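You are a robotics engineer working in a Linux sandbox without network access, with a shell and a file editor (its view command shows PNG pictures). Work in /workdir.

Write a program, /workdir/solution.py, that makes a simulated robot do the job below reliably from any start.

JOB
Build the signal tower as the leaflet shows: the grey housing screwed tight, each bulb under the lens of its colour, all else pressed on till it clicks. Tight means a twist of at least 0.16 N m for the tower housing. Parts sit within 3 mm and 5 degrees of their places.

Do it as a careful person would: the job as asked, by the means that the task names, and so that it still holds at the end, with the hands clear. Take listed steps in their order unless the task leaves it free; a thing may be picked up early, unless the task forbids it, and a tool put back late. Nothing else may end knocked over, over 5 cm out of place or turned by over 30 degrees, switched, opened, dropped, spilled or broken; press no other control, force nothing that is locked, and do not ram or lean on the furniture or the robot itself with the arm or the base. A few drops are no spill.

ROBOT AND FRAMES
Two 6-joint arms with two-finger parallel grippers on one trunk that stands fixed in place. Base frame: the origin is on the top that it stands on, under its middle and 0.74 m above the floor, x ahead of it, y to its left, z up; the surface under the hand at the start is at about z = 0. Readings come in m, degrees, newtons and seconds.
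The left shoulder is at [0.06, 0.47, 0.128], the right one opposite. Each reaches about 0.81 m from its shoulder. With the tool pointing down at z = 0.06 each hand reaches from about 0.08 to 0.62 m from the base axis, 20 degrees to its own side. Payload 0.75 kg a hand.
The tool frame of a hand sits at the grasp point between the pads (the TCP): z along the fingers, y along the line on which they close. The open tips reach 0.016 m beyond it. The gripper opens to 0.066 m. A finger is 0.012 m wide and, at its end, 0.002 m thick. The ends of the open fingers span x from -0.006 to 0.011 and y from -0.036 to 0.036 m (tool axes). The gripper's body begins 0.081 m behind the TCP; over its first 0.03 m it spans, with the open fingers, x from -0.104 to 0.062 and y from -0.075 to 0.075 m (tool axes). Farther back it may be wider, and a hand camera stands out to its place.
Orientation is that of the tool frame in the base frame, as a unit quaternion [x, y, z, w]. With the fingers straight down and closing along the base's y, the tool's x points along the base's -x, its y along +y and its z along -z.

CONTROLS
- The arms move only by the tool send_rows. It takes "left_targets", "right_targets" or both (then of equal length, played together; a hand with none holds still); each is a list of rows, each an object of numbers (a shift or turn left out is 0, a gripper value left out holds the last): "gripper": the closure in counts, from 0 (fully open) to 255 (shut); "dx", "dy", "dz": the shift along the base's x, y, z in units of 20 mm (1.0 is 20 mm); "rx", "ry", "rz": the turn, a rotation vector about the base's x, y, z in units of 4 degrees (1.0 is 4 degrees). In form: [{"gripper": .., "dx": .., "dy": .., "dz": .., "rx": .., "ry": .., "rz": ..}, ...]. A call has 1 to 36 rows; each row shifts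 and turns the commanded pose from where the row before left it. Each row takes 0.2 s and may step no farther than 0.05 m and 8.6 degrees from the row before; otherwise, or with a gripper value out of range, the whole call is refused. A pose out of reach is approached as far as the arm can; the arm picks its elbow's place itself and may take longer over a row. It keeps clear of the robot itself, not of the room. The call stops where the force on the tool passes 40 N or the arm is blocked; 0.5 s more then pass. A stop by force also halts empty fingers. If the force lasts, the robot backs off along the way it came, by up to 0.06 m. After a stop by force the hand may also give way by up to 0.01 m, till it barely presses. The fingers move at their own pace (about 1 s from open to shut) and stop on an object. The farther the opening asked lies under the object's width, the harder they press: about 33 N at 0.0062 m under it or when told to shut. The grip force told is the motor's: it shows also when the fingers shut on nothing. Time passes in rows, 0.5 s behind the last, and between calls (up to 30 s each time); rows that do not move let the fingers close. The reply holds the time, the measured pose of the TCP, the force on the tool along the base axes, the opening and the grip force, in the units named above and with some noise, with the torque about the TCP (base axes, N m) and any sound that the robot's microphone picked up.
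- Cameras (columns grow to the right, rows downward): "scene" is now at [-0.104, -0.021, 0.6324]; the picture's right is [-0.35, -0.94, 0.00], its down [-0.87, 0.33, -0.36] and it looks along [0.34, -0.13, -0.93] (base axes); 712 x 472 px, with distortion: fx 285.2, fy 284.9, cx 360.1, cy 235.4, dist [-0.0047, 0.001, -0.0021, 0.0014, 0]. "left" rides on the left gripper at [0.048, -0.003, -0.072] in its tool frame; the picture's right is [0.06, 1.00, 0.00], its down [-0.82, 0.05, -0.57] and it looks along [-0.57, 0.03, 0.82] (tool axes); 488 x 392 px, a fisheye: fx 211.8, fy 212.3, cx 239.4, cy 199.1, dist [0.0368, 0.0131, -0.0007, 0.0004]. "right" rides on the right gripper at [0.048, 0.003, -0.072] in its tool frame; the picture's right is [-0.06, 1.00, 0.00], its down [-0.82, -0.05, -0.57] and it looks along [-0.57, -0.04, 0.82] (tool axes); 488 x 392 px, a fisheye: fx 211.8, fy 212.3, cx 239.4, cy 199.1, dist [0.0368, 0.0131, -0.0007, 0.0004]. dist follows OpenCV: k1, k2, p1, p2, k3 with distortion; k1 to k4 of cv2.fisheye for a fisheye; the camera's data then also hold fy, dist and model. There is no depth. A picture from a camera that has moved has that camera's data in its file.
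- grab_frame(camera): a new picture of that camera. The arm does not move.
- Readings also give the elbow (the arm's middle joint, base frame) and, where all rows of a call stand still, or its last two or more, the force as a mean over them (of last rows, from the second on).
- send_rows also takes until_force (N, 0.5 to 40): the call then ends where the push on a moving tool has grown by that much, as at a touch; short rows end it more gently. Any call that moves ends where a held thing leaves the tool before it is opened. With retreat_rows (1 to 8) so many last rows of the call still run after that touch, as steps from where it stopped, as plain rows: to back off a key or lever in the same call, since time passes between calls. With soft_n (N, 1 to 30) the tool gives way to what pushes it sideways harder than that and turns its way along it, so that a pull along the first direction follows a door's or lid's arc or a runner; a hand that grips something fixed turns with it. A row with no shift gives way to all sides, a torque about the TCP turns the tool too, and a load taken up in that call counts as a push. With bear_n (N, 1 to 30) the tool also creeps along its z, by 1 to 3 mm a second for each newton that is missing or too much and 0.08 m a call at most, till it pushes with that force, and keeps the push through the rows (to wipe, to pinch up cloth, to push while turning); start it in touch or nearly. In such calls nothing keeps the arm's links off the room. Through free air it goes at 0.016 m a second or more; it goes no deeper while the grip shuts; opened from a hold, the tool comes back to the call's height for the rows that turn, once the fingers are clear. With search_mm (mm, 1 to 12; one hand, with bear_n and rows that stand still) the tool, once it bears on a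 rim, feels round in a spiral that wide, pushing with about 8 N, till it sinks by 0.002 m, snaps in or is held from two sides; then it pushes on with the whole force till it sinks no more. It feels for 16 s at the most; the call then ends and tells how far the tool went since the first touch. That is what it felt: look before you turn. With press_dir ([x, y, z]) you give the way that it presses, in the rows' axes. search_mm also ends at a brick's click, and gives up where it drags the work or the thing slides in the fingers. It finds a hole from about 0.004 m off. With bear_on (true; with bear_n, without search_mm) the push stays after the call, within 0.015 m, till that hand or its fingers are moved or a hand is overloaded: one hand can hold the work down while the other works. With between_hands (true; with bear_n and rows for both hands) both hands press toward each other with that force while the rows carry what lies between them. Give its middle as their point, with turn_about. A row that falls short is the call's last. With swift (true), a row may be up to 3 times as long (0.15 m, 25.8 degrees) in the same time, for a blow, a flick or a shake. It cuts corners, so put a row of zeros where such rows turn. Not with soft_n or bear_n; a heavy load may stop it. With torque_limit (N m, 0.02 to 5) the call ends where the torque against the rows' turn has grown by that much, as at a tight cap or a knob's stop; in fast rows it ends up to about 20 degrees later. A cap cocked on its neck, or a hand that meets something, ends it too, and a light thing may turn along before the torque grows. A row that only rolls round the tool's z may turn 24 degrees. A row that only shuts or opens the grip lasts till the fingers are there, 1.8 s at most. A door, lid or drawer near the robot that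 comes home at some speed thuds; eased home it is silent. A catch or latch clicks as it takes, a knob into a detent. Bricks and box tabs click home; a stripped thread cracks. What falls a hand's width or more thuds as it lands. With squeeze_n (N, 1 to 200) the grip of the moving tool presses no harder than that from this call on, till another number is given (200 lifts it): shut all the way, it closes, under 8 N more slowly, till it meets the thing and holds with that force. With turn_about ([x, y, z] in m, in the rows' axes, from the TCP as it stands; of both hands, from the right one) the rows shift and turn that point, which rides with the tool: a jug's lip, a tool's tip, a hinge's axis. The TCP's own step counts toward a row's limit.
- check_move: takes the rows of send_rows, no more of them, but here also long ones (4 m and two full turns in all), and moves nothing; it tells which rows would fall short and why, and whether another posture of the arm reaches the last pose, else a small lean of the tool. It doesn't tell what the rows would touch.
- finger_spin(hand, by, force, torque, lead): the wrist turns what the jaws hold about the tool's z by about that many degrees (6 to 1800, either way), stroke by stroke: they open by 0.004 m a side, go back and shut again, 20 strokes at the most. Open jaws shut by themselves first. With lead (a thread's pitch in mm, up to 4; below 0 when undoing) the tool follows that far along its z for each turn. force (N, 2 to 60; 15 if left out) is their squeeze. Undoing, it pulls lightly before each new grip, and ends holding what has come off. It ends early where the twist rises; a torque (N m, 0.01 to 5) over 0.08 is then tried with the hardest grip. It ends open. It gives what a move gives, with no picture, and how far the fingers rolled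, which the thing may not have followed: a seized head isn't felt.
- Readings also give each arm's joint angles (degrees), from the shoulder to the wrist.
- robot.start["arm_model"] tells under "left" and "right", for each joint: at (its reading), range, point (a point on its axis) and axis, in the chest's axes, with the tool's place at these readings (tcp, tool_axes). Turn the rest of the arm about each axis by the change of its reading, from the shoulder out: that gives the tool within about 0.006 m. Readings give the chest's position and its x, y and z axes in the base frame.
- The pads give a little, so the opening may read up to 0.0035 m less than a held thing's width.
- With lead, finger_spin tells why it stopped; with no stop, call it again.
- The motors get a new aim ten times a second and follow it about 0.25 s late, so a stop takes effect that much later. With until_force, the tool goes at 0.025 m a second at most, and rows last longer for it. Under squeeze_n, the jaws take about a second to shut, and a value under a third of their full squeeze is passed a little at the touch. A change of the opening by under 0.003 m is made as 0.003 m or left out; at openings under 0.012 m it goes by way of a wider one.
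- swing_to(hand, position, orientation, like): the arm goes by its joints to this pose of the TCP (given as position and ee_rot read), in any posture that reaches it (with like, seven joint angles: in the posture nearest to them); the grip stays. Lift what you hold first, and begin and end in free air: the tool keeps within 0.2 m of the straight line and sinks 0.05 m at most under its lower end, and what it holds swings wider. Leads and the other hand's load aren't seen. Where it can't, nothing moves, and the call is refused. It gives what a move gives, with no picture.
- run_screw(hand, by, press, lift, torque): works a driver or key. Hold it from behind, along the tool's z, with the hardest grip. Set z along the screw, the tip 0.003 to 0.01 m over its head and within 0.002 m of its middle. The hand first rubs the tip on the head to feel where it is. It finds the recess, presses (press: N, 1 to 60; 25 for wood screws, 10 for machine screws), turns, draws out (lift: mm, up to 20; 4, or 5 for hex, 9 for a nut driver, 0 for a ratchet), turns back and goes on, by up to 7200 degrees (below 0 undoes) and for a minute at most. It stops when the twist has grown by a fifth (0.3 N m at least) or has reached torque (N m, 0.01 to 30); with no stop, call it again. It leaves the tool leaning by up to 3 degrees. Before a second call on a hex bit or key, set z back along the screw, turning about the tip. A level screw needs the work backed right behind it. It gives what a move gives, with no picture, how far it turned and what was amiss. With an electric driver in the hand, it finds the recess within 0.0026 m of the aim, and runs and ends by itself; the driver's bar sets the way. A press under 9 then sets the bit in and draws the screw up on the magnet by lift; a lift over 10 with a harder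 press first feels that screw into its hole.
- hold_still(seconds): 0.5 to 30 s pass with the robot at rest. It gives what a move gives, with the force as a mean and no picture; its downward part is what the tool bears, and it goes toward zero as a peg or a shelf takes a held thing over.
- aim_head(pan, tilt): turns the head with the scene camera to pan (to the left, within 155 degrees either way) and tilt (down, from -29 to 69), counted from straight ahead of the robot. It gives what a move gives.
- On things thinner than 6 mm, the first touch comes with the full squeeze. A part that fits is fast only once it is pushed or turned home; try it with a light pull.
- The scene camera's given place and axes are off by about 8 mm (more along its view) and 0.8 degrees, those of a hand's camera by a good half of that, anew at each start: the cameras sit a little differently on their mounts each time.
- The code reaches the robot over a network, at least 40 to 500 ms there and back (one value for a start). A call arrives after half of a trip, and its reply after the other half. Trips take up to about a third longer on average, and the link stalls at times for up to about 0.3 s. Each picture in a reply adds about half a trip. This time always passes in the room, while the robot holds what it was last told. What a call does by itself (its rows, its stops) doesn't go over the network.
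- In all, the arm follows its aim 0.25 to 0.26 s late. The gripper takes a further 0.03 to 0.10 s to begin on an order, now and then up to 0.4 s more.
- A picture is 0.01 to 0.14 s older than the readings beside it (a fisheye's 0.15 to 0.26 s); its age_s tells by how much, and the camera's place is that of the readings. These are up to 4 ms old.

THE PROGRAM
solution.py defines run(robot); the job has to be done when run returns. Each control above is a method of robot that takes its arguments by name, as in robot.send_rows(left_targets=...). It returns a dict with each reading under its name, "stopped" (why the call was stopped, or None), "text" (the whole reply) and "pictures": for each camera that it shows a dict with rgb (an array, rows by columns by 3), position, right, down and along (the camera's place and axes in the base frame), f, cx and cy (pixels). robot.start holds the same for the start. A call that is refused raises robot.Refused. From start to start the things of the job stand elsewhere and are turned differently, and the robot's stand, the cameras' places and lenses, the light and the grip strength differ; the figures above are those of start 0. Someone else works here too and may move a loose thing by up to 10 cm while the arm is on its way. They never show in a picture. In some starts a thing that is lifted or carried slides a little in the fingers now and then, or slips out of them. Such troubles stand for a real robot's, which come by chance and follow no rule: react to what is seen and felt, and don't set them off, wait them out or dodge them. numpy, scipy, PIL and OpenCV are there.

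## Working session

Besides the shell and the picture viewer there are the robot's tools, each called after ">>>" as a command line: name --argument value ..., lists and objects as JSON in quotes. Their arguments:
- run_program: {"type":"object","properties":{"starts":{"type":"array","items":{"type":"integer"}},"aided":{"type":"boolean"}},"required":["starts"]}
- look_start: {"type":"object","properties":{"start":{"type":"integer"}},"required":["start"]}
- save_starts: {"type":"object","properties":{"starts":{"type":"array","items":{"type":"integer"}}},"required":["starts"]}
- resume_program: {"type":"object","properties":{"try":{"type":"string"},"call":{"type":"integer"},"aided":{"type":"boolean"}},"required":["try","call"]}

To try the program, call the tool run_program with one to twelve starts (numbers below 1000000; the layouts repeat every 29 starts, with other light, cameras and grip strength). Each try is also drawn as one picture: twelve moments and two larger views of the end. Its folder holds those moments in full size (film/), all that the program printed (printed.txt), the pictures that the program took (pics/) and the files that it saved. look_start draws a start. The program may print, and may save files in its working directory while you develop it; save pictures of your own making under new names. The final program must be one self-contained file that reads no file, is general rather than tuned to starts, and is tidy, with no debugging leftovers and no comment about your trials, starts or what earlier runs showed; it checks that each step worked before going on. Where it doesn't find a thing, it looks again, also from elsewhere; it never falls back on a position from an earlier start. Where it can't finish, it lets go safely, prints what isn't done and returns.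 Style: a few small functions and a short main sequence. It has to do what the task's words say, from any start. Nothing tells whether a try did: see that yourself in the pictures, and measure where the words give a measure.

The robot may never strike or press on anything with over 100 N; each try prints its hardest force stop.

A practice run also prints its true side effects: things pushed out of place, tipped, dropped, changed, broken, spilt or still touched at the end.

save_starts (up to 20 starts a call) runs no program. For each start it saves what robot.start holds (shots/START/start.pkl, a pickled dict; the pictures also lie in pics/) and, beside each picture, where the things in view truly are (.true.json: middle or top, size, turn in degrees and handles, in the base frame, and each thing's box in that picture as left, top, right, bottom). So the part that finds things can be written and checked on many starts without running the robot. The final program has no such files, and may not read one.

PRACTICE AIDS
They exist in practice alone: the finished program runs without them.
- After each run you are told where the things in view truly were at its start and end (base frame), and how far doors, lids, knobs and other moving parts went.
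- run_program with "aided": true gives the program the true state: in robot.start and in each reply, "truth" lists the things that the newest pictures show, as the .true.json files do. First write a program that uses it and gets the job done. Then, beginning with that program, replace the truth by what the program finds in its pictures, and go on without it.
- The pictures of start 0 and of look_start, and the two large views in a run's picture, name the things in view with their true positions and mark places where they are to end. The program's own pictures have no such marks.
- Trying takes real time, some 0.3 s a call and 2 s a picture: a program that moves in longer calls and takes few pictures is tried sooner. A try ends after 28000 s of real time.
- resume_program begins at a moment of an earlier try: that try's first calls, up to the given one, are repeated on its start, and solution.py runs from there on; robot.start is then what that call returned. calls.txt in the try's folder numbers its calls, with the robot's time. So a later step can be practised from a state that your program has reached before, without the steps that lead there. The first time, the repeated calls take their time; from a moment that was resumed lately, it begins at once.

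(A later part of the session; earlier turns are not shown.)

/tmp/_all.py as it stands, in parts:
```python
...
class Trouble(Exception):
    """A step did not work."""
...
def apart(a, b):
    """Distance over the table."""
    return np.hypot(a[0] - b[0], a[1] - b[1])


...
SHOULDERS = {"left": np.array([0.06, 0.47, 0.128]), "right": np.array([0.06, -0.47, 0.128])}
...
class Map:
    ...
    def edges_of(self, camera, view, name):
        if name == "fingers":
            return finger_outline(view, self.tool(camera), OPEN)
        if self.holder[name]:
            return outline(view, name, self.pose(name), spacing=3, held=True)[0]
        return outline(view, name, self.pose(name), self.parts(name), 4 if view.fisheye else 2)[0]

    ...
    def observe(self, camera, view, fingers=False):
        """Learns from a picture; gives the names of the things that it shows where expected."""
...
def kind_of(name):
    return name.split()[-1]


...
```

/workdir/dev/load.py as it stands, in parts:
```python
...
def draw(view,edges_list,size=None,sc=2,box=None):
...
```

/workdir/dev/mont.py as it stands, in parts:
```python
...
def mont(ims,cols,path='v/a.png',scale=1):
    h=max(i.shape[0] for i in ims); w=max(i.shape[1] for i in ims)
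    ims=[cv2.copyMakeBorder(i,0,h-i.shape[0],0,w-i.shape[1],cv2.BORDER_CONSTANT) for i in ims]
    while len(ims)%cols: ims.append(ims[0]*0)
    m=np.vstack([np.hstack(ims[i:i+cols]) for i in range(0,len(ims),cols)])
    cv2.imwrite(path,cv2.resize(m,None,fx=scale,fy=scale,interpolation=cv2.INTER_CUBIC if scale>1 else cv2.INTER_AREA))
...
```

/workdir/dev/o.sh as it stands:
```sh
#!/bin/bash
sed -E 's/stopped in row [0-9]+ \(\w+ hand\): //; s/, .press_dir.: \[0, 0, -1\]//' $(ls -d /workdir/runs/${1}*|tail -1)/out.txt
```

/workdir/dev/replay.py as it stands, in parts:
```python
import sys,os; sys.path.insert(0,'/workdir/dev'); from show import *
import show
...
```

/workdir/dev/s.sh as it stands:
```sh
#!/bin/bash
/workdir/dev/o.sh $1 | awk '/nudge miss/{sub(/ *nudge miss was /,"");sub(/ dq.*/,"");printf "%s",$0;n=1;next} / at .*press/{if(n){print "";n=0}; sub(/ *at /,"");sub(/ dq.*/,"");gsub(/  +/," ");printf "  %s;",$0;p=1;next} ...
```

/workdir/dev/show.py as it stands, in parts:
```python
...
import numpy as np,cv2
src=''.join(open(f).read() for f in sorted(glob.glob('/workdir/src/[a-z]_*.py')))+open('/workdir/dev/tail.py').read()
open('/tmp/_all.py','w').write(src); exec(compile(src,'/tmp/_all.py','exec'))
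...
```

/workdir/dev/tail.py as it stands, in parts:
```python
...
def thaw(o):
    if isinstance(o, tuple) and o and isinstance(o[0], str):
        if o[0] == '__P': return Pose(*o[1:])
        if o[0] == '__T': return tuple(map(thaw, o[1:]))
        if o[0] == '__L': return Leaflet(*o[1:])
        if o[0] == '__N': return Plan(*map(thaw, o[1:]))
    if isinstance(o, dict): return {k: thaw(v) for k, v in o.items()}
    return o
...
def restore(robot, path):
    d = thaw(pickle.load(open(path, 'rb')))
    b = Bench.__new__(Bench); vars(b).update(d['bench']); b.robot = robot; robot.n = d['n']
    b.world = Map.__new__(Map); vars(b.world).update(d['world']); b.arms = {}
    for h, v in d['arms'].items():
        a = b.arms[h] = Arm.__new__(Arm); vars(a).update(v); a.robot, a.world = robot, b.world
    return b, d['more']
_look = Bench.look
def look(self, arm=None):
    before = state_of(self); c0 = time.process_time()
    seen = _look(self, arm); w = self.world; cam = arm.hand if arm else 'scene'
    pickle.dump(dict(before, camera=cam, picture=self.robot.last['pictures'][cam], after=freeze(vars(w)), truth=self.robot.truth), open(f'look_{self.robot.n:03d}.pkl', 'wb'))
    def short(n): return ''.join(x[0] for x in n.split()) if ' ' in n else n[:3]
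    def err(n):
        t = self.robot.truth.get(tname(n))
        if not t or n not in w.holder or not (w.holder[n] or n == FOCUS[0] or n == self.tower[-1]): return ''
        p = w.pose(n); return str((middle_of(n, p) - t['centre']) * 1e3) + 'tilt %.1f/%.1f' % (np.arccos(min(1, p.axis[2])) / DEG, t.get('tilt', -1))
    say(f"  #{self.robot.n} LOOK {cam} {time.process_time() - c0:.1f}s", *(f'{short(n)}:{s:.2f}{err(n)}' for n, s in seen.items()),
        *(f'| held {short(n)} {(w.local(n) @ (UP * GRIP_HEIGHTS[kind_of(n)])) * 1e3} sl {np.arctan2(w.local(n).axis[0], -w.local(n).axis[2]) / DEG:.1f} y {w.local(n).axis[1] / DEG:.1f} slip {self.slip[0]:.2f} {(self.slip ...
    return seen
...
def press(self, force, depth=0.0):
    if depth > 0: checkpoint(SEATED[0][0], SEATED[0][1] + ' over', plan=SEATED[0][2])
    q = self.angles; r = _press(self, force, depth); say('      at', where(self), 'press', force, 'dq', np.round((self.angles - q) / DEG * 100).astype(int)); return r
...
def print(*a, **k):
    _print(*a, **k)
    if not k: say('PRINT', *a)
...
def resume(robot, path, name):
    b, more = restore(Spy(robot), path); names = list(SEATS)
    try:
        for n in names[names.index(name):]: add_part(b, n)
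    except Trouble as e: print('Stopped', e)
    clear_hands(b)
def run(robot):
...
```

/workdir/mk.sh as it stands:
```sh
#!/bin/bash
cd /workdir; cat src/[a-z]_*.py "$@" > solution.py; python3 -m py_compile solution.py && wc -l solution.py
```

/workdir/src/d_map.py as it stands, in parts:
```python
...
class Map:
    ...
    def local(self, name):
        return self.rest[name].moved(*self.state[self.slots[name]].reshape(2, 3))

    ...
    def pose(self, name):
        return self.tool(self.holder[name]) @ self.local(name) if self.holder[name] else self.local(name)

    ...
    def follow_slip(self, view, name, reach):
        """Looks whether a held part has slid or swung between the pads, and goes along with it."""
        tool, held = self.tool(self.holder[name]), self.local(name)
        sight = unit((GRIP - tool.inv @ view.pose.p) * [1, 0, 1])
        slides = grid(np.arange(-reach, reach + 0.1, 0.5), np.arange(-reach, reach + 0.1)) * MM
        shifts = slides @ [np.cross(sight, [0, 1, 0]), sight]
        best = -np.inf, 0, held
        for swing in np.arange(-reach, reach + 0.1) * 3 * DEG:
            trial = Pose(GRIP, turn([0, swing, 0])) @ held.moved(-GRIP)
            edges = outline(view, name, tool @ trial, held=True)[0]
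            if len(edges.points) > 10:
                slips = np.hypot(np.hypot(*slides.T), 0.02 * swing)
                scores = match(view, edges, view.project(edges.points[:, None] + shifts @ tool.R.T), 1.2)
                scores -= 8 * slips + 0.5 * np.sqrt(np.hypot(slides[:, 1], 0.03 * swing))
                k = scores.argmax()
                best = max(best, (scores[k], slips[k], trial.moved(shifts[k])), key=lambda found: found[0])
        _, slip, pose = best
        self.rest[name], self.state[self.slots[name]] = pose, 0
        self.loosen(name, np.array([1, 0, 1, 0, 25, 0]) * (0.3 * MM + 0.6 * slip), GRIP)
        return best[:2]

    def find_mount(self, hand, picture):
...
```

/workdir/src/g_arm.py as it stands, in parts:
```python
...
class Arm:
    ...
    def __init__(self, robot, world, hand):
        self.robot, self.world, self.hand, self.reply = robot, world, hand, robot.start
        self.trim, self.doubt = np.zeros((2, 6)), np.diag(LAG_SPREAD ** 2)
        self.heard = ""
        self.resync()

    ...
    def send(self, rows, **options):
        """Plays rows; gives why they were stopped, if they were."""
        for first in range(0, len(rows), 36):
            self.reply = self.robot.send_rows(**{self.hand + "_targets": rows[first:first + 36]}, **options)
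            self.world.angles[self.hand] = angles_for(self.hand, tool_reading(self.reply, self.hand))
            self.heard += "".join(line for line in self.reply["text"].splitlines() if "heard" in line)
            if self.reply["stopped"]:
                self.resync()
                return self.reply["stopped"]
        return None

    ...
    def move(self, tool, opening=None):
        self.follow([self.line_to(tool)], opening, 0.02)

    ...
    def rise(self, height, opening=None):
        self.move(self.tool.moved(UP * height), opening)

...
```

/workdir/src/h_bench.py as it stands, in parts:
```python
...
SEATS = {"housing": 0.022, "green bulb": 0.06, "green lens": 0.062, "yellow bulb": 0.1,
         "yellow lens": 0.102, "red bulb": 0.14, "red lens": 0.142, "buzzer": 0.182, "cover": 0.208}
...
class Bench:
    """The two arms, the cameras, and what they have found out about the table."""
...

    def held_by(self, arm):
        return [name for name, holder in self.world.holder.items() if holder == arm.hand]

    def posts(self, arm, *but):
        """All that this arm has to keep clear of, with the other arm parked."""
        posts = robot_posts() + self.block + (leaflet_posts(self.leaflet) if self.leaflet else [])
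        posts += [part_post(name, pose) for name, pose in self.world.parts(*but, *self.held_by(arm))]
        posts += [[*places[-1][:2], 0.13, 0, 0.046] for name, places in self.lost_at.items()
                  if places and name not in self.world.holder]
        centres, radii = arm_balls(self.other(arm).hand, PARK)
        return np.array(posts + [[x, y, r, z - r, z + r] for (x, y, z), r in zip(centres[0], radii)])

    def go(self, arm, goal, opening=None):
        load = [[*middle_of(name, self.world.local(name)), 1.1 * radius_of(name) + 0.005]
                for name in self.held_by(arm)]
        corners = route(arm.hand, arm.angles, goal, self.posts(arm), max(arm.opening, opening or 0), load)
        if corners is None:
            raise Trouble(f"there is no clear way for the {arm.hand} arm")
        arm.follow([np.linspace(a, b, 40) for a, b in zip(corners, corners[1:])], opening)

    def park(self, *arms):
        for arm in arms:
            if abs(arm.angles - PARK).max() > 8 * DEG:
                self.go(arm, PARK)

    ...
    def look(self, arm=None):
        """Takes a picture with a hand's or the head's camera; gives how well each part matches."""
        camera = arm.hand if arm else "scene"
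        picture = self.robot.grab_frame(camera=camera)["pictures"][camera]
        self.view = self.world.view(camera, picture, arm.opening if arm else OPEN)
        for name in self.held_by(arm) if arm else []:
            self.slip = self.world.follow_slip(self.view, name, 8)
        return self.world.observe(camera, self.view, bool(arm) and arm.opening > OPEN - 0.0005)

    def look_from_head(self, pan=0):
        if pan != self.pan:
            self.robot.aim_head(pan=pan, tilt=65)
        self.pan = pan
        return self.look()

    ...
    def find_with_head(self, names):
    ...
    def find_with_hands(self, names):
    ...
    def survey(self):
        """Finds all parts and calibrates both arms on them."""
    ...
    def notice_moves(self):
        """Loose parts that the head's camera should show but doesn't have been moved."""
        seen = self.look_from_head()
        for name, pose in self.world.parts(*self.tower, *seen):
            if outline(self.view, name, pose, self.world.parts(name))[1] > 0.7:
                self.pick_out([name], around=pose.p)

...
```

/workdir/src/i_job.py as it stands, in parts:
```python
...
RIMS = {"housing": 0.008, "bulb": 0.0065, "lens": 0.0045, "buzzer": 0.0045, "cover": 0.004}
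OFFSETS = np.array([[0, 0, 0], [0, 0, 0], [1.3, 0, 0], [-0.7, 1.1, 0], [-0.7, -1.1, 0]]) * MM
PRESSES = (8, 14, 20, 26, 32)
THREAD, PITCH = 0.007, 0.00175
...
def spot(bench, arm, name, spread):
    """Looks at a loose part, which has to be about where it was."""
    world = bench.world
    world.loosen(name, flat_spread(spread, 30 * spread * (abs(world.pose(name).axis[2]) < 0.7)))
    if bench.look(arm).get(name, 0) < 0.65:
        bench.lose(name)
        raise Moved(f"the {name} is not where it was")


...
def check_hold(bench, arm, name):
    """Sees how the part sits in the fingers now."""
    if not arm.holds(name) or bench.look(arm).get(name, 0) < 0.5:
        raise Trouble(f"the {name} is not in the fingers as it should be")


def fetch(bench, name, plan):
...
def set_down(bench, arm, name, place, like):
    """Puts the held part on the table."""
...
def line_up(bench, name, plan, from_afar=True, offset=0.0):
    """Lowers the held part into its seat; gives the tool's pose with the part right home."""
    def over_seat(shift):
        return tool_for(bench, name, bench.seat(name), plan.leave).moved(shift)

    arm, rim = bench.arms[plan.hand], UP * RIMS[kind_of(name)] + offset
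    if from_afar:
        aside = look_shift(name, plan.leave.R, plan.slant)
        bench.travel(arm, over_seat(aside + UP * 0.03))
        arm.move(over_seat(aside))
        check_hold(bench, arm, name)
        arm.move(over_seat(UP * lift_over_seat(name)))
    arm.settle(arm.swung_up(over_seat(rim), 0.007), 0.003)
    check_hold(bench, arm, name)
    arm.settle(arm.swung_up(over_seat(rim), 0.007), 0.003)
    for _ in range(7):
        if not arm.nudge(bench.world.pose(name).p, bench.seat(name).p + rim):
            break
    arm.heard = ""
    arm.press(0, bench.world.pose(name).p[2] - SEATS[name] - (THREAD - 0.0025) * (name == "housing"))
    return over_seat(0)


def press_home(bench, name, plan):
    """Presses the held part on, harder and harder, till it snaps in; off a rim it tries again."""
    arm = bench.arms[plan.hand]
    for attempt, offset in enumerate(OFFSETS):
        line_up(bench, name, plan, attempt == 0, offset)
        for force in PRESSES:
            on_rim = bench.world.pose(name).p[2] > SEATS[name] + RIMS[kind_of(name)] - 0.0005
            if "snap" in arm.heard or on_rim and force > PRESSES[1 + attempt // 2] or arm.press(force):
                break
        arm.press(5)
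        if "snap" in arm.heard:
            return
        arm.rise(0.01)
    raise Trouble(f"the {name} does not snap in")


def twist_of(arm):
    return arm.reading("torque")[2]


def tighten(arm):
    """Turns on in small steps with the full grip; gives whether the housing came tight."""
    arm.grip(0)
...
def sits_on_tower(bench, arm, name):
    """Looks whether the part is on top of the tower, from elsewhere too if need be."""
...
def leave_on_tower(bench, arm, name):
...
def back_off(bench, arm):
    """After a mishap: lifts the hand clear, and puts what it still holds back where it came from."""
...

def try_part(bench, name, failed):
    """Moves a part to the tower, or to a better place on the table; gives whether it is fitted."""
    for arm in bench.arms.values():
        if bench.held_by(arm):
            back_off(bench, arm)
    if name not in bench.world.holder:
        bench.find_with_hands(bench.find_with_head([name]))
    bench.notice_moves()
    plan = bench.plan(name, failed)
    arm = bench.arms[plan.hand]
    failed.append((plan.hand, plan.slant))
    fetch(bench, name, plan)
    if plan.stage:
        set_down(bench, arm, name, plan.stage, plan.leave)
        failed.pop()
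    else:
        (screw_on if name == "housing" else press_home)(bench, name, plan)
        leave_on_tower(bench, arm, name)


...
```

```bash
cd /workdir; python3 - <<'E'
def sub(p,a,b):
    s=open(p).read(); assert s.count(a)==1,(p,a,s.count(a)); open(p,'w').write(s.replace(a,b))
D,G,H,I='src/d_map.py','src/g_arm.py','src/h_bench.py','src/i_job.py'
sub(D,"        return best[:2]\n","")
sub(H,"self.slip = self.world.follow_slip(self.view, name, 8)","self.world.follow_slip(self.view, name, 8)")
sub(G,'        self.heard = ""\n','        self.snaps = self.pops = 0\n')
sub(G,'''            self.heard += "".join(line for line in self.reply["text"].splitlines() if "heard" in line)
''','''            heard = "".join(line for line in self.reply["text"].splitlines() if "heard" in line)
            self.snaps, self.pops = self.snaps + heard.count("snap"), self.pops + heard.count("pop")
''')
sub(H,'''    def posts(self, arm, *but):''','''    def catches_shut(self):
        """Each catch snaps as it takes and pops as it lets go."""
        return sum(arm.snaps - arm.pops for arm in self.arms.values())

    def posts(self, arm, *but):''')
sub(I,"PRESSES = (8, 14, 20, 26, 32)","PRESSES = (8, 14, 20, 26, 32, 38)")
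sub(I,"    if bench.look(arm).get(name, 0) < 0.65:\n","    if name not in bench.look(arm):\n")
sub(I,"bench.look(arm).get(name, 0) < 0.5:","name not in bench.look(arm):")
sub(I,'    arm.heard = ""\n','')
s=open(I).read()
a=s.index("def press_home"); b=s.index("def twist_of")
s=s[:a]+'''def press_home(bench, name, plan):
    """Presses the held part on, harder and harder, till it and all under it have snapped in.

    A part that stays up on the rim is lifted and tried again, a little aside."""
    arm, catches = bench.arms[plan.hand], len(bench.tower) - 1
    snaps = arm.snaps
    for attempt, offset in enumerate(OFFSETS):
        line_up(bench, name, plan, attempt == 0, offset)
        for force in PRESSES:
            on_rim = bench.world.pose(name).p[2] > SEATS[name] + RIMS[kind_of(name)] - 0.0005
            if on_rim and force > PRESSES[1 + attempt // 2] and arm.snaps == snaps:
                break
            if bench.catches_shut() >= catches or arm.press(force):
                break
        arm.press(5)
        if arm.snaps > snaps:
            return
        arm.rise(0.01)
    raise Trouble(f"the {name} does not snap in")


'''+s[b:]
a=s.index("def try_part")
s=s[:a]+'''def prepare(bench, name, failed):
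    """Frees the hands, makes sure of where things are, and plans the part's next move."""
    for arm in bench.arms.values():
        if bench.held_by(arm):
            back_off(bench, arm)
    if name not in bench.world.holder:
        bench.find_with_hands(bench.find_with_head([name]))
    bench.notice_moves()
    return bench.plan(name, failed)


def carry_out(bench, name, plan):
    """Moves a part to the tower, or to a better place on the table."""
    arm = bench.arms[plan.hand]
    fetch(bench, name, plan)
    if plan.stage:
        set_down(bench, arm, name, plan.stage, plan.leave)
    else:
        (screw_on if name == "housing" else press_home)(bench, name, plan)
        leave_on_tower(bench, arm, name)


def add_part(bench, name):
    """Gets one part onto the tower, starting over after each mishap."""
    failed = []
    for _ in range(12):
        plan = None
        try:
            plan = prepare(bench, name, failed)
            carry_out(bench, name, plan)
        except Trouble as trouble:
            print(f"Mishap: {trouble}.")
            if plan and not isinstance(trouble, Moved):
                failed.append((plan.hand, plan.slant))
            for arm in bench.arms.values():
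                with suppress(Trouble):
                    back_off(bench, arm)
        if name in bench.tower:
            return
    raise Trouble(f"the {name} could not be fitted")


def check_tower(bench):
    """With the hands clear, all of the tower has to show, and every catch has to be shut."""
    bench.park(*bench.arms.values())
    seen = bench.look_from_head()
    for name in ("green lens", "yellow lens", "red lens", "cover"):
        if name not in seen and not sits_on_tower(bench, bench.nearest_arm(name), name):
            raise Trouble(f"the {name} has left its place")
    if bench.catches_shut() < len(SEATS) - 1:
        raise Trouble("a catch of the tower may be open")


def clear_hands(bench):
    """Puts down whatever is still held, and parks the arms."""
    for arm in bench.arms.values():
        with suppress(Trouble, bench.robot.Refused):
            if bench.held_by(arm):
                back_off(bench, arm)
            bench.park(arm)


def run(robot):
    bench = Bench(robot)
    try:
        bench.survey()
        for name in SEATS:
            add_part(bench, name)
        check_tower(bench)
        print("The signal tower is built.")
    except (Trouble, robot.Refused) as trouble:
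        missing = ", ".join(name for name in SEATS if name not in bench.tower)
        print(f"Not finished: {trouble}. Parts still to be fitted: {missing or 'none'}.")
    clear_hands(bench)
'''
open(I,'w').write(s)
sub(H,'''    def held_by(self, arm):''','''    def nearest_arm(self, name):
        return min(self.arms.values(), key=lambda arm: apart(SHOULDERS[arm.hand], self.world.pose(name).p))

    def held_by(self, arm):''')
T='dev/tail.py'
sub(T,"slip {self.slip[0]:.2f} {(self.slip[1] or 0) * 1e3:.1f}'","slip {np.linalg.norm(thaw(before)[\"world\"][\"rest\"][n].p + thaw(before)[\"world\"][\"state\"][w.slots[n]][:3] - w.local(n).p) * 1e3:.1f}'")
sub(T,"    return b, d['more']","    for a in b.arms.values():\n        if not hasattr(a, 'snaps'): a.pops, a.snaps = 0, max(0, len(b.tower) - 2) * (a.hand == 'left')\n    return b, d['more']")
sub(T,"        for n in names[names.index(name):]: add_part(b, n)\n","        for n in names[names.index(name):]: add_part(b, n)\n        check_tower(b); print('built')\n")
E
./mk.sh dev/tail.py; python3 --version; grep -n "heard" runs/0*/out.txt | sed 's/.*heard/heard/' | sort | uniq -c
```

```text
1871 solution.py
Python 3.13.15
      2 heard: pop
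     18 heard: snap
      1 heard: snap stopped in row 3 (left hand): it sank and bears again, or is held from two sides; the commanded pose is now the measured one
      2 heard: snap, pop
```

>>> run_program --starts '[31,44]' --aided true

```text
start 31: the program ran to its end; ended at 566 s after 352 calls; force stops 1, the hardest at 40 N; side effects: none; picture: runs/024_start31/film.png
truly, at the start (base frame, m): tower housing middle [0.2, 0.197, 0.023], turned -178.0 degrees; green bulb middle [0.269, 0.294, 0.008], turned -45.0 degrees; green lens middle [0.221, -0.01, 0.023], turned 41.0 degrees; yellow bulb middle [0.26, 0.141, 0.008], turned 92.0 degrees; yellow lens middle [0.129, 0.185, 0.023], turned -169.0 degrees; red bulb middle [0.254, 0.404, 0.008], turned 30.0 degrees; red lens middle [0.15, -0.132, 0.023], turned -150.0 degrees; tower buzzer middle [0.234, 0.506, 0.016], turned 170.0 degrees; tower cover middle [0.248, -0.191, 0.009], turned 136.0 degrees; signal tower leaflet middle [0.477, 0.22, 0.133], turned -87.0 degrees; bulb block middle [0.14, 0.315, 0.008], turned -90.0 degrees
truly, at the end (base frame, m): tower housing middle [0.12, 0.1, 0.045], turned -83.0 degrees; green lens middle [0.12, 0.1, 0.085], turned 41.0 degrees; yellow lens middle [0.119, 0.1, 0.126], turned -108.0 degrees; red lens middle [0.119, 0.1, 0.166], turned -150.0 degrees; tower buzzer middle [0.119, 0.1, 0.199], turned 136.0 degrees; tower cover middle [0.119, 0.1, 0.218], turned 3.0 degrees; bulb block middle [0.14, 0.315, 0.008], turned -90.0 degrees; signal tower leaflet middle [0.477, 0.22, 0.133], turned -87.0 degrees
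Mishap: the red bulb is not where it was.
Not finished: a catch of the tower may be open. Parts still to be fitted: none.

start 44: the program ran to its end; ended at 399 s after 206 calls; force stops 0; side effects: none; picture: runs/024_start44/film.png
truly, at the start (base frame, m): tower housing middle [0.25, 0.183, 0.023], turned -162.0 degrees; green bulb middle [0.071, 0.104, 0.008], turned 146.0 degrees; green lens middle [0.057, -0.229, 0.023], turned 43.0 degrees; yellow bulb middle [-0.011, 0.177, 0.008], turned 50.0 degrees; yellow lens middle [0.325, -0.022, 0.023], turned -127.0 degrees; red bulb middle [0.024, 0.084, 0.008], turned 23.0 degrees; red lens middle [0.214, 0.096, 0.023], turned 150.0 degrees; tower buzzer middle [0.235, 0.311, 0.016], turned -49.0 degrees; tower cover middle [0.118, -0.071, 0.009], turned 147.0 degrees; signal tower leaflet middle [0.49, 0.072, 0.133], turned -87.0 degrees; bulb block middle [0.14, 0.265, 0.008], turned -90.0 degrees
truly, at the end (base frame, m): tower housing middle [0.12, 0.05, 0.045], turned -18.0 degrees; green bulb middle [0.071, 0.104, 0.008], turned 146.0 degrees; green lens middle [0.057, -0.229, 0.023], turned 43.0 degrees; yellow bulb middle [-0.011, 0.177, 0.008], turned 50.0 degrees; yellow lens middle [0.325, -0.022, 0.023], turned -127.0 degrees; red bulb middle [0.024, 0.084, 0.008], turned 23.0 degrees; red lens middle [0.214, 0.096, 0.023], turned 150.0 degrees; tower buzzer middle [0.235, 0.311, 0.016], turned -49.0 degrees; tower cover middle [0.118, -0.071, 0.009], turned 147.0 degrees; bulb block middle [0.14, 0.265, 0.008], turned -90.0 degrees
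Mishap: the green bulb is not where it was.
Mishap: the green bulb is not where it was.
Mishap: the green bulb is not where it was.
Mishap: the green bulb is not where it was.
Mishap: the green bulb is not where it was.
Mishap: the green bulb is not where it was.
Mishap: the green bulb is not where it was.
Mishap: the green bulb is not where it was.
Mishap: the green bulb is not where it was.
Mishap: the green bulb is not where it was.
Mishap: the green bulb is not where it was.
Mishap: the green bulb is not where it was.
Not finished: the green bulb could not be fitted. Parts still to be fitted: green bulb, green lens, yellow bulb, yellow lens, red bulb, red lens, buzzer, cover.
```

```bash
cd /workdir; dev/s.sh 024_start31; dev/o.sh 024_start44 | sed -n '/checkpoint green bulb/,$p' | head -30 | cut -c1-200
```

```text
PLAN housing at [198.3 196.9  -0. ] left 0 cost 1.2 None 0.0s
[-0.2 -0.7][-0.1 -0.5]
  [-0.1 -0.1 6.1] tilt [ 0. -0.5] press 0;
PLAN green bulb at [280.  282.8   8. ] left 90 cost 2.7 [320.   22.8   8. ] 0.2s
PLAN green bulb at [322.   22.5   8. ] left 58 cost 1.0 None 0.0s
[-0.4 -1.5][ 0.3 -0.6][-0.7  0.7][-0.2  0.1]
  [0.2 0.1 8.1] tilt [ 1.2 -0.3] press 0;  [1.8 0.1 3.2] tilt [ 0.4 -0.5] press 8;  [1.7 0. 3.1] tilt [ 0.5 -0.5] press 14;  [1.6 0. 2.9] tilt [ 0.4 -0.5] press 20; HEARD: snap  [1.4 0.4 2. ] tilt [ 0.2 -0.5] press 26;  [1.3 0.5 2.1] tilt [ 0.2 -0.4] press 5;
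PLAN green lens at [216.7  -9.5   0. ] left 0 cost 0.1 None 0.0s
[ 0.2 -0. ]
  [-0.3 0.2 2.8] tilt [ 0.1 -0.4] press 0;  [0.2 0.7 2. ] tilt [ 0.1 -0.6] press 8;  [0.2 0.7 1.7] tilt [ 0.2 -0.6] press 14;  [0.2 0.8 1.6] tilt [ 0.2 -0.6] press 20;  [0.1 1. 1.3] tilt [ 0.2 -0.6] press 26; HEARD: snap  [ 0.1 0.8 -0.1] tilt [ 0.1 -0.5] press 32;  [0.1 0.9 0. ] tilt [ 0.1 -0.6] press 5;
PLAN yellow bulb at [257.5 158.8   8. ] left -58 cost 1.0 None 0.0s
[ 1.3 -0.2][-0.1 -0.1]
  [-0.8 -0. 2.4] tilt [ 0.7 -0.6] press 0;  [-0.8 -0.2 2. ] tilt [ 0.7 -0.5] press 8;  [-0.6 0.1 1.7] tilt [ 0.5 -0.6] press 14; HEARD: snap  [ 0.1 -0. 1. ] tilt [ 0.3 -0.5] press 20;  [0.1 0.1 1.1] tilt [ 0.3 -0.5] press 5;
PLAN yellow lens at [125.6 186.2   0. ] left -15 cost 0.5 None 0.0s
[ 0.9 -0.2][ 0.1 -0.4]
  [ 0.3 -0.3 2.3] tilt [-0.2 -0.5] press 0;  [ 0.2 -0.3 2.1] tilt [-0.2 -0.6] press 8;  [ 0.2 -0. 1.6] tilt [-0.1 -0.5] press 14;  [0.1 0.3 1.3] tilt [ 0.2 -0.4] press 20; HEARD: snap  [0.4 1.2 0.4] tilt [ 0.1 -0.8] press 26;  [0.5 1.2 0.5] tilt [-0. -0.9] press 5;
PLAN red bulb at [266.7 414.6   8. ] left 110 cost 3.1 [202.8   0.    8. ] 0.0s
PLAN red bulb at [201.9   1.1   8. ] right -52 cost 1.1 None 0.0s
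PRINT Mishap: the red bulb is not where it was.
PLAN red bulb at [131.7 -11.1   8. ] right -52 cost 1.1 None 0.0s
[0.  0.1]
  [0.6 0.5 5.7] tilt [ 0.3 -0.1] press 0;  [0.6 0.4 5.6] tilt [ 0.4 -0.1] press 8;  [0.6 0.4 5.5] tilt [ 0.4 -0. ] press 14; HEARD: snap  [ 0.6 -0.3 0.1] tilt [0.1 0.3] press 20; HEARD: pop  [0.4 0.1 0.3] tilt [0.2 0.4] press 5; HEARD: snap
PLAN red lens at [ 146.  -132.3   -0. ] left -15 cost 0.3 None 0.1s
[-1.1  0.5][ 0.6 -0.7][-2.1  0.1][0.4 0.6][0.1 0.7][0.1 0.5][ 1.  -0.8]
  [0.2 0.5 4. ] tilt [-0. 0.1] press 0;  [-0.1 0.5 3.8] tilt [-0. 0.1] press 8;  [-0.5 1.7 2.1] tilt [-0.1 -0.2] press 14;  [-0.6 1.8 1.7] tilt [ 0.1 -0.2] press 20; HEARD: snap  [-0.5 1.1 0.7] tilt [-0. -0.2] press 26; HEARD: pop  [-0.6 1.4 0.7] tilt [-0. -0.3] press 5; HEARD: snap
PLAN buzzer at [232.6 507.3  -0. ] left 15 cost 0.6 None 0.0s
[-0.1 -1.7][ 0.1 -1.3][-0.4  0.3]
  [-0.1 0.2 1.8] tilt [ 0.3 -0.8] press 0;  [-0.2 0.6 1.3] tilt [ 0.4 -0.9] press 8;  [-0. 0.4 0.9] tilt [ 0.3 -0.9] press 14; HEARD: snap  [-0.3 0.4 0.4] tilt [ 0.3 -0.9] press 20;  [-0.4 0.4 0.4] tilt [ 0.3 -0.9] press 5;
PLAN cover at [ 242.7 -189.8   -0. ] right 30 cost 0.9 None 0.0s
[ 1.2 -0.5][ 0.6 -0.4][0.3 0.1] HEARD: pop
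  [-1. 0.6 -0.1] tilt [0.7 0.3] press 0;  [-1. 0.1 -1.3] tilt [0.5 0.3] press 8;  [-0.9 0. -2.3] tilt [0.5 0.4] press 14; HEARD: snap  [-0.3 -1.2 -2.5] tilt [0.3 0.7] press 20; HEARD: pop  [-0.1 -1.3 -2.8] tilt [0.3 0.7] press 26;
  #346 t555 r 2r press<press_home  F [ 0.6 -0.7 -0.1] Tz -0.06 w 48.5 the force on the tool passed its limit at 40 N (the readings are from after the heard: snap
  [-0.3 -0.9 -1.7] tilt [0.4 0.5] press 32;  [-0.3 -1.1 -2. ] tilt [0.5 0.6] press 5;
PRINT Not finished: a catch of the tower may be open. Parts still to be fitted: none.
END real 1446
== checkpoint green bulb call 67 t 140 real 304
  #68 LOOK scene 0.1s gl:0.99 yl:1.00 rb:0.99 hou:0.83[ 0.  -0.5  0.1]tilt 0.1/0.0 gb:0.99 yb:0.99 bas:0.86 cov:1.00 buz:0.95
PLAN green bulb at [ 79.4 117.7   8. ] left -128 cost 4.3 [ 291.4 -165.1    8. ] 0.4s
  #69 t145 l 15r follow<go  F [-2.6  3.2 -2.6] Tz 0.14 w 30.0 
      miss [-0.8 -0.   0.1] dq [  2  13 -18   1  43  52] q [-73  -5 132 -50  38  87] sync 
  #70 LOOK left 0.1s gb:0.70[-0.7 -0.4  0. ]tilt 90.0/90.0 hou:0.86[-0.  -0.4  0.4]tilt 0.2/0.0 yb:0.75 rb:0.57 bas:0.82
  #71 t148 l 7r follow<move  F [-0.6  0.9 -0.3] Tz 0.11 w 30.0 
      miss [ 0.8 -2.2  1.1] dq [ 10  16 -39 -10  15  25] q [-73   2 136 -63  32 102] sync 
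  #72 LOOK left 0.2s gb:0.56[-0.7 -0.4  0. ]tilt 90.0/90.0 yb:0.66 bas:0.81
  #73 t150 l 6r follow<move  F [-0.7  3.1  0.5] Tz 0.02 w 30.0 
      miss [ 0.7  0.1 -0.8] dq [  -3    0   32 -114  -52   85] q [-73   7 137 -72  30 114] sync 
  #74 t151 l 3r follow<move  F [-1.1  0.9 -0.3] Tz 0.15 w 30.0 
      miss [-0.2 -1.5  1.7] dq [ 12   4 -44  59  59 -23] q [-73   7 137 -72  30 114] sync 
  #75 t153 l 3r follow<move  F [ 0.  -0.6  1.2] Tz 0.05 w 30.0 
      miss [-0.1 -0.8  0.3] dq [ -1   3   2 -64  -3  73] q [-73   7 137 -72  30 114] sync 
  #76 LOOK left 0.1s
PRINT Mishap: the green bulb is not where it was.
  #77 t156 l 7r follow<move  F [-1.1  0.  -3.7] Tz 0.13 w 30.0 
      miss [ 0.3  2.2 -3.8] dq [  3  34  15  68   3 -41] q [-73  -3 133 -54  36  92] sync 
  #78 t160 l 21r follow<go  F [ 2.3 -0.4  0.1] Tz 0.00 w 30.0 
      miss [0.1 0.4 1.5] dq [ 49 -26  -8 -44 -12  49] q [  0 -25 110   0  95   0] sync 
  #79 LOOK scene 0.2s gl:0.99 rl:0.98 yl:1.00 rb:0.99 hou:0.99[-0.  -0.4  0.2]tilt 0.2/0.0 yb:0.99 bas:0.99 cov:1.00 buz:0.99
  #80 LOOK scene 0.2s gl:0.99 rl:0.98 yl:1.00 rb:0.99 hou:0.99[-0.  -0.5  0.2]tilt 0.2/0.0 gb:0.99[-1.1 -0.7  0. ]tilt 90.0/90.0 yb:0.99 bas:0.99 cov:1.00 buz:1.00
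PLAN green bulb at [ 79.5 117.5   8. ] left -128 cost 4.3 [ 291.4 -165.1    8. ] 0.5s
  #81 t168 l 21r follow<go  F [ 0.7 -1.7  1.3] Tz -0.10 w 30.0 
      miss [-1.  -0.4  1.6] dq [-16 -15 -21  33  24 -88] q [-73  -5 132 -50  39  88] sync 
  #82 LOOK left 0.1s gb:0.75[-0.7 -0.5  0. ]tilt 90.0/90.0 hou:0.86[ 0.  -0.5  0.2]tilt 0.2/0.0 rb:0.58 yb:0.69 bas:0.82
  #83 t170 l 7r follow<move  F [ 0.4  1.1 -0.4] Tz -0.07 w 30.0 
      miss [-1.3  0.1 -1.2] dq [-23  20  -5  18  -2 -26] q [-73   2 135 -63  33 103] sync 
  #84 LOOK left 0.1s gb:0.51[-0.7 -0.3  0. ]tilt 90.0/90.0 yb:0.63 bas:0.86
```

```bash
cd /workdir; dev/o.sh 024_start31 | sed -n '/checkpoint cover call/,$p' | cut -c1-230; python3 dev/show.py 024_start44 "[70,72,76]" "green bulb" 3 500
```

```text
== checkpoint cover call 317 t 511 real 1292
  #318 LOOK scene 0.2s rl:0.93 yl:0.97 gl:0.82 buz:0.98[-3.7 -0.2 -0.3]tilt 0.2/0.0 hou:0.97 bas:1.00 cov:1.00
PLAN cover at [ 242.7 -189.8   -0. ] right 30 cost 0.9 None 0.0s
  #319 t516 l 18r follow<go  F [1.8 0.2 0.6] Tz 0.03 w 66.0 
      miss [-0.4 -1.9 -0.4] dq [-32  -7  14 -19  -7 -26] q [  0 -25 110   0  95   0] sync 
  #320 t520 r 15r follow<go  F [-2.  -3.6 -1.8] Tz -0.02 w 65.8 
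      miss [-0.5 -1.1 -1. ] dq [-18   0  28  25  -8 -17] q [58 22 92 -1 97 -2] sync 
  #321 LOOK right 0.1s cov:1.00[-4.5 -0.  -1. ]tilt 0.0/0.0 fin:1.00
  #322 t522 r 7r follow<move  F [ 0.6 -1.3 -1.1] Tz 0.01 w 65.8 
      miss [-0.2  0.1 -1. ] dq [  2  36 -24   3  28  -5] q [57 26 95 -1 89 -2] sync 
  #323 LOOK right 0.1s cov:1.00[-4.3 -0.1 -1. ]tilt 0.0/0.0 fin:1.00
  #324 t524 r 6r follow<move  F [ 2.1  2.4 -2.1] Tz 0.00 w 65.8 
      miss [ 0.5 -0.4 -1.4] dq [-11  30 -11   2   4 -20] q [57 29 96 -1 85 -2] sync 
  #325 t525 r 3r follow<move  F [-0.7 -1.7 -3.3] Tz -0.01 w 65.8 
      miss [ 0.7 -0.8 -0.2] dq [-16 -11  19  -2 -21  -7] q [57 29 96 -1 85 -2] sync 
  #326 t527 r 3r follow<move  F [-0.2  0.5 -0.1] Tz -0.01 w 65.8 
      miss [0.9 1.1 0.9] dq [  7  -8 -19 -16  -4   1] q [57 29 96 -1 85 -2] sync 
  #327 t528 r 3r follow<move  F [ 2.1  3.3 -0.2] Tz 0.00 w 65.8 
      miss [0.8 0.4 0.6] dq [-14   2 -20  12  13  22] q [57 29 96 -1 85 -2] sync 
  #328 LOOK right 0.1s cov:0.85[-4.3  0.1 -1. ]tilt 0.0/0.0 fin:0.95
  #329 t530 r 1r grip<carry_out  F [ 3.2  4.  -0.2] Tz -0.03 w 48.5 
  #330 t532 r 8r follow<move  F [-1.3 -1.  -1.7] Tz 0.03 w 48.5 
      miss [-0.6  0.1  0.1] dq [ 10 -19  22  -1 -23  51] q [57 22 91 -1 97 -2] sync 
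  #331 LOOK right 0.2s cov:0.97[-3.9 -0.9 -2.3]tilt 6.3/0.0 | held cov [ 3.2  0.1 14.8] sl 35.8 y -0.0 slip 2.3
  #332 t538 r 23r follow<go  F [ 0.4  2.2 -0.5] Tz -0.07 w 48.5 
      miss [-2.7 -1.4  0.9] dq [ 12 -16   0  31  48 -13] q [ 75  10  74  19  66 147] sync 
  #333 t540 r 6r follow<move  F [2.1 5.4 2.4] Tz 0.08 w 48.5 
      miss [-0.8 -0.1 -2.2] dq [ -6  15  17  42   8 -17] q [ 75   9  80  20  60 145] sync 
  #334 LOOK right 0.3s cov:0.97[-3.8  1.9 -3.4]tilt 0.5/6.0 buz:0.97[-3.7 -0.1  0.2]tilt 0.1/0.0 | held cov [ 3.3  0.1 14.7] sl 35.9 y -0.0 slip 0.1
  #335 t542 r 7r follow<move  F [-1.1 -4.1 -3.9] Tz -0.05 w 48.5 
      miss [ 1.4 -1.4  1. ] dq [-18  -9 -14  -2  46 -38] q [ 79  19  65  17  64 150] sync 
  #336 t544 r 4r follow<move  F [0.8 4.8 1.6] Tz 0.04 w 48.5 
      miss [-1.6  0.1 -3.2] dq [  7  18  26  33  -8 -40] q [ 79  18  70  18  59 149] sync 
  #337 t545 r 4r follow<move  F [2.1 5.9 2.3] Tz 0.04 w 48.5 
      miss [ 1.2 -0.3 -1.5] dq [-16   7  13  11  -1 -17] q [ 79  18  70  18  59 149] sync 
  #338 LOOK right 0.2s cov:0.97[-4.1  2.  -3.5]tilt 0.6/7.0 | held cov [ 3.3  0.1 14.7] sl 35.9 y -0.0 slip 0.0
  #339 t547 r 3r nudge<line_up  F [-0.2  0.  -1.1] Tz -0.04 w 48.5 
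      nudge miss was [ 1.2 -0.5] dq [ -4   2  -6  30   8 -11]
  #340 t548 r 3r nudge<line_up  F [ 1.9  0.7 -0.6] Tz 0.01 w 48.5 
      nudge miss was [ 0.6 -0.4] dq [  7   5 -13 -11   2  29]
      nudge miss was [0.3 0.1] dq none
== checkpoint cover over call 340 t 548 real 1389
  #341 t550 r 4r press<line_up  F [-1.5 -7.4 -0.6] Tz -0.05 w 48.5  heard: pop
      at [-1.   0.6 -0.1] tilt [0.7 0.3] press 0 dq [  7  88  34  28 -31  12]
  #342 t551 r 2r press<press_home  F [ 1.3  7.1 15. ] Tz 0.07 w 48.5 
      at [-1.   0.1 -1.3] tilt [0.5 0.3] press 8 dq [ -2  -2  23   8  -9 -53]
  #343 t552 r 2r press<press_home  F [ 1.6  7.  19.5] Tz 0.00 w 48.5 
      at [-0.9  0.  -2.3] tilt [0.5 0.4] press 14 dq [  4   1  13 -16 -11  15]
  #344 t553 r 2r press<press_home  F [-0.3 -0.9 18.3] Tz -0.19 w 48.5  heard: snap
      at [-0.3 -1.2 -2.5] tilt [0.3 0.7] press 20 dq [-11   5 -18  -2  54 -40]
  #345 t554 r 2r press<press_home  F [ 1.2 12.4 31.4] Tz 0.01 w 48.5  heard: pop
      at [-0.1 -1.3 -2.8] tilt [0.3 0.7] press 26 dq [ -3  -6  15   3 -12   0]
  #346 t555 r 2r press<press_home  F [ 0.6 -0.7 -0.1] Tz -0.06 w 48.5 the force on the tool passed its limit at 40 N (the readings are from after the heard: snap
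      at [-0.3 -0.9 -1.7] tilt [0.4 0.5] press 32 dq [-2 -6 -3 20 -9 -9]
  #347 t556 r 2r press<press_home  F [-1.9 -4.5  7.3] Tz -0.06 w 48.5 
      at [-0.3 -1.1 -2. ] tilt [0.5 0.6] press 5 dq [-4  5 -4  7 11 -4]
  #348 t558 r 1r grip<carry_out  F [ 0.1 -0.9 -0.3] Tz 0.00 w 65.5 
  #349 t560 r 7r follow<move  F [ 2.3 10.3  5.7] Tz 0.04 w 65.5 
      miss [ 0.6  1.8 -2.5] dq [  6  46 -30 -26  -3  46] q [ 78  21  57  17  70 152] sync [-0.2  1.6 -1.4 -0.1  0.  -0.3]
  #350 LOOK right 0.1s cov:1.00[-2.9  0.5 -1.3]tilt 0.2/0.0
  #351 t566 r 24r follow<go  F [-0.3 -0.1 -1.6] Tz 0.03 w 65.5 
      miss [ 1.9 -0.5  0.1] dq [ 16   4  -5 -33 -48  66] q [  0 -25 110   0  95   0] sync [ 1.4  0.1 -1.5 -0.2  0.  -0.2]
  #352 LOOK scene 0.2s rl:0.97 yl:0.98 gl:0.86 cov:1.00[-3.   0.5 -1.8]tilt 0.3/0.0 buz:0.98 hou:0.95 bas:0.99
PRINT Not finished: a catch of the tower may be open. Parts still to be fitted: none.
END real 1446
70 {'green bulb': 0.7, 'housing': 0.86, 'yellow bulb': 0.75, 'red bulb': 0.57, 'base': 0.82}
72 {'green bulb': 0.56, 'yellow bulb': 0.66, 'base': 0.81}
76 {}
```

View /workdir/v/a.png

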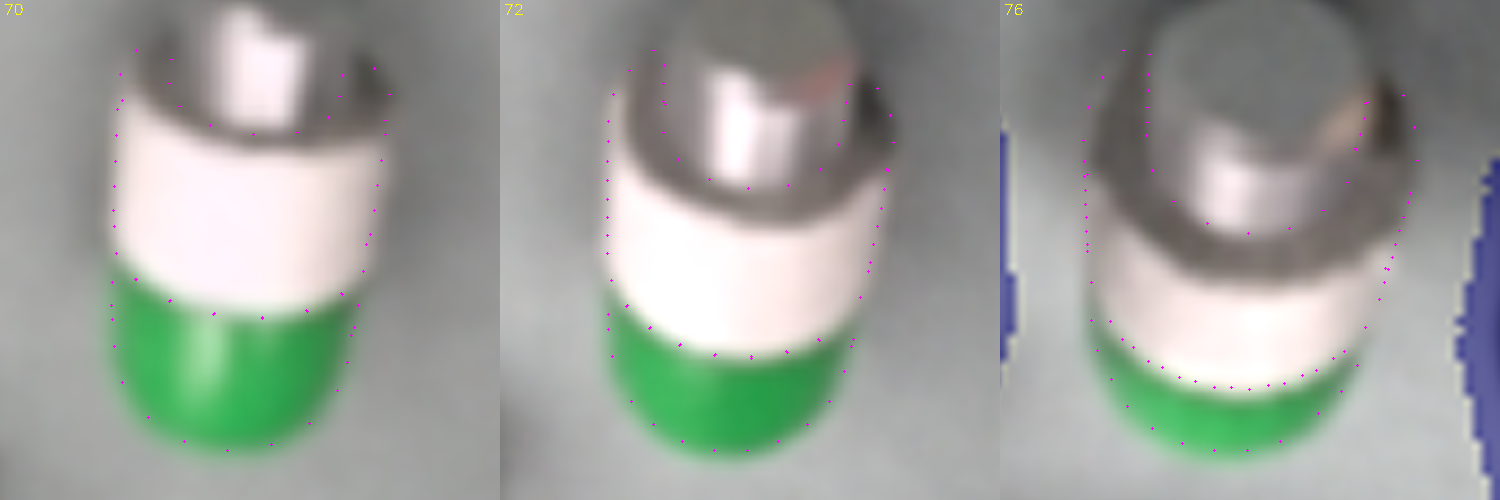

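```bash
cd /workdir; cat > /tmp/t.py <<'E'
import sys; sys.path.insert(0,'/workdir/dev'); from show import *
ims=[]
for k in (328,331,334):
    b,v,cam,d=get('024_start31',k); w=b.world
    e=w.edges_of(cam,v,'cover'); ims.append(draw(v,[e],size=520))
    if w.holder['cover']:
        w.follow_slip(v,'cover',8); print(w.local('cover').p*1e3,w.local('cover').axis)
    print(w.observe(cam,v)); e=w.edges_of(cam,v,'cover'); ims.append(draw(v,[e],size=520))
mont(ims[0::2]+ims[1::2],3)
E
python3 /tmp/t.py
```

```text
{'cover': np.float64(0.8463703774929642)}
[-2.15  0.   22.2 ] [ 0.59 -0.   -0.81]
{'cover': np.float32(0.9707213)}
[-2.34  0.12 22.51] [ 0.59 -0.   -0.81]
{'cover': np.float32(0.972553), 'buzzer': np.float64(0.9651627667669435)}
```

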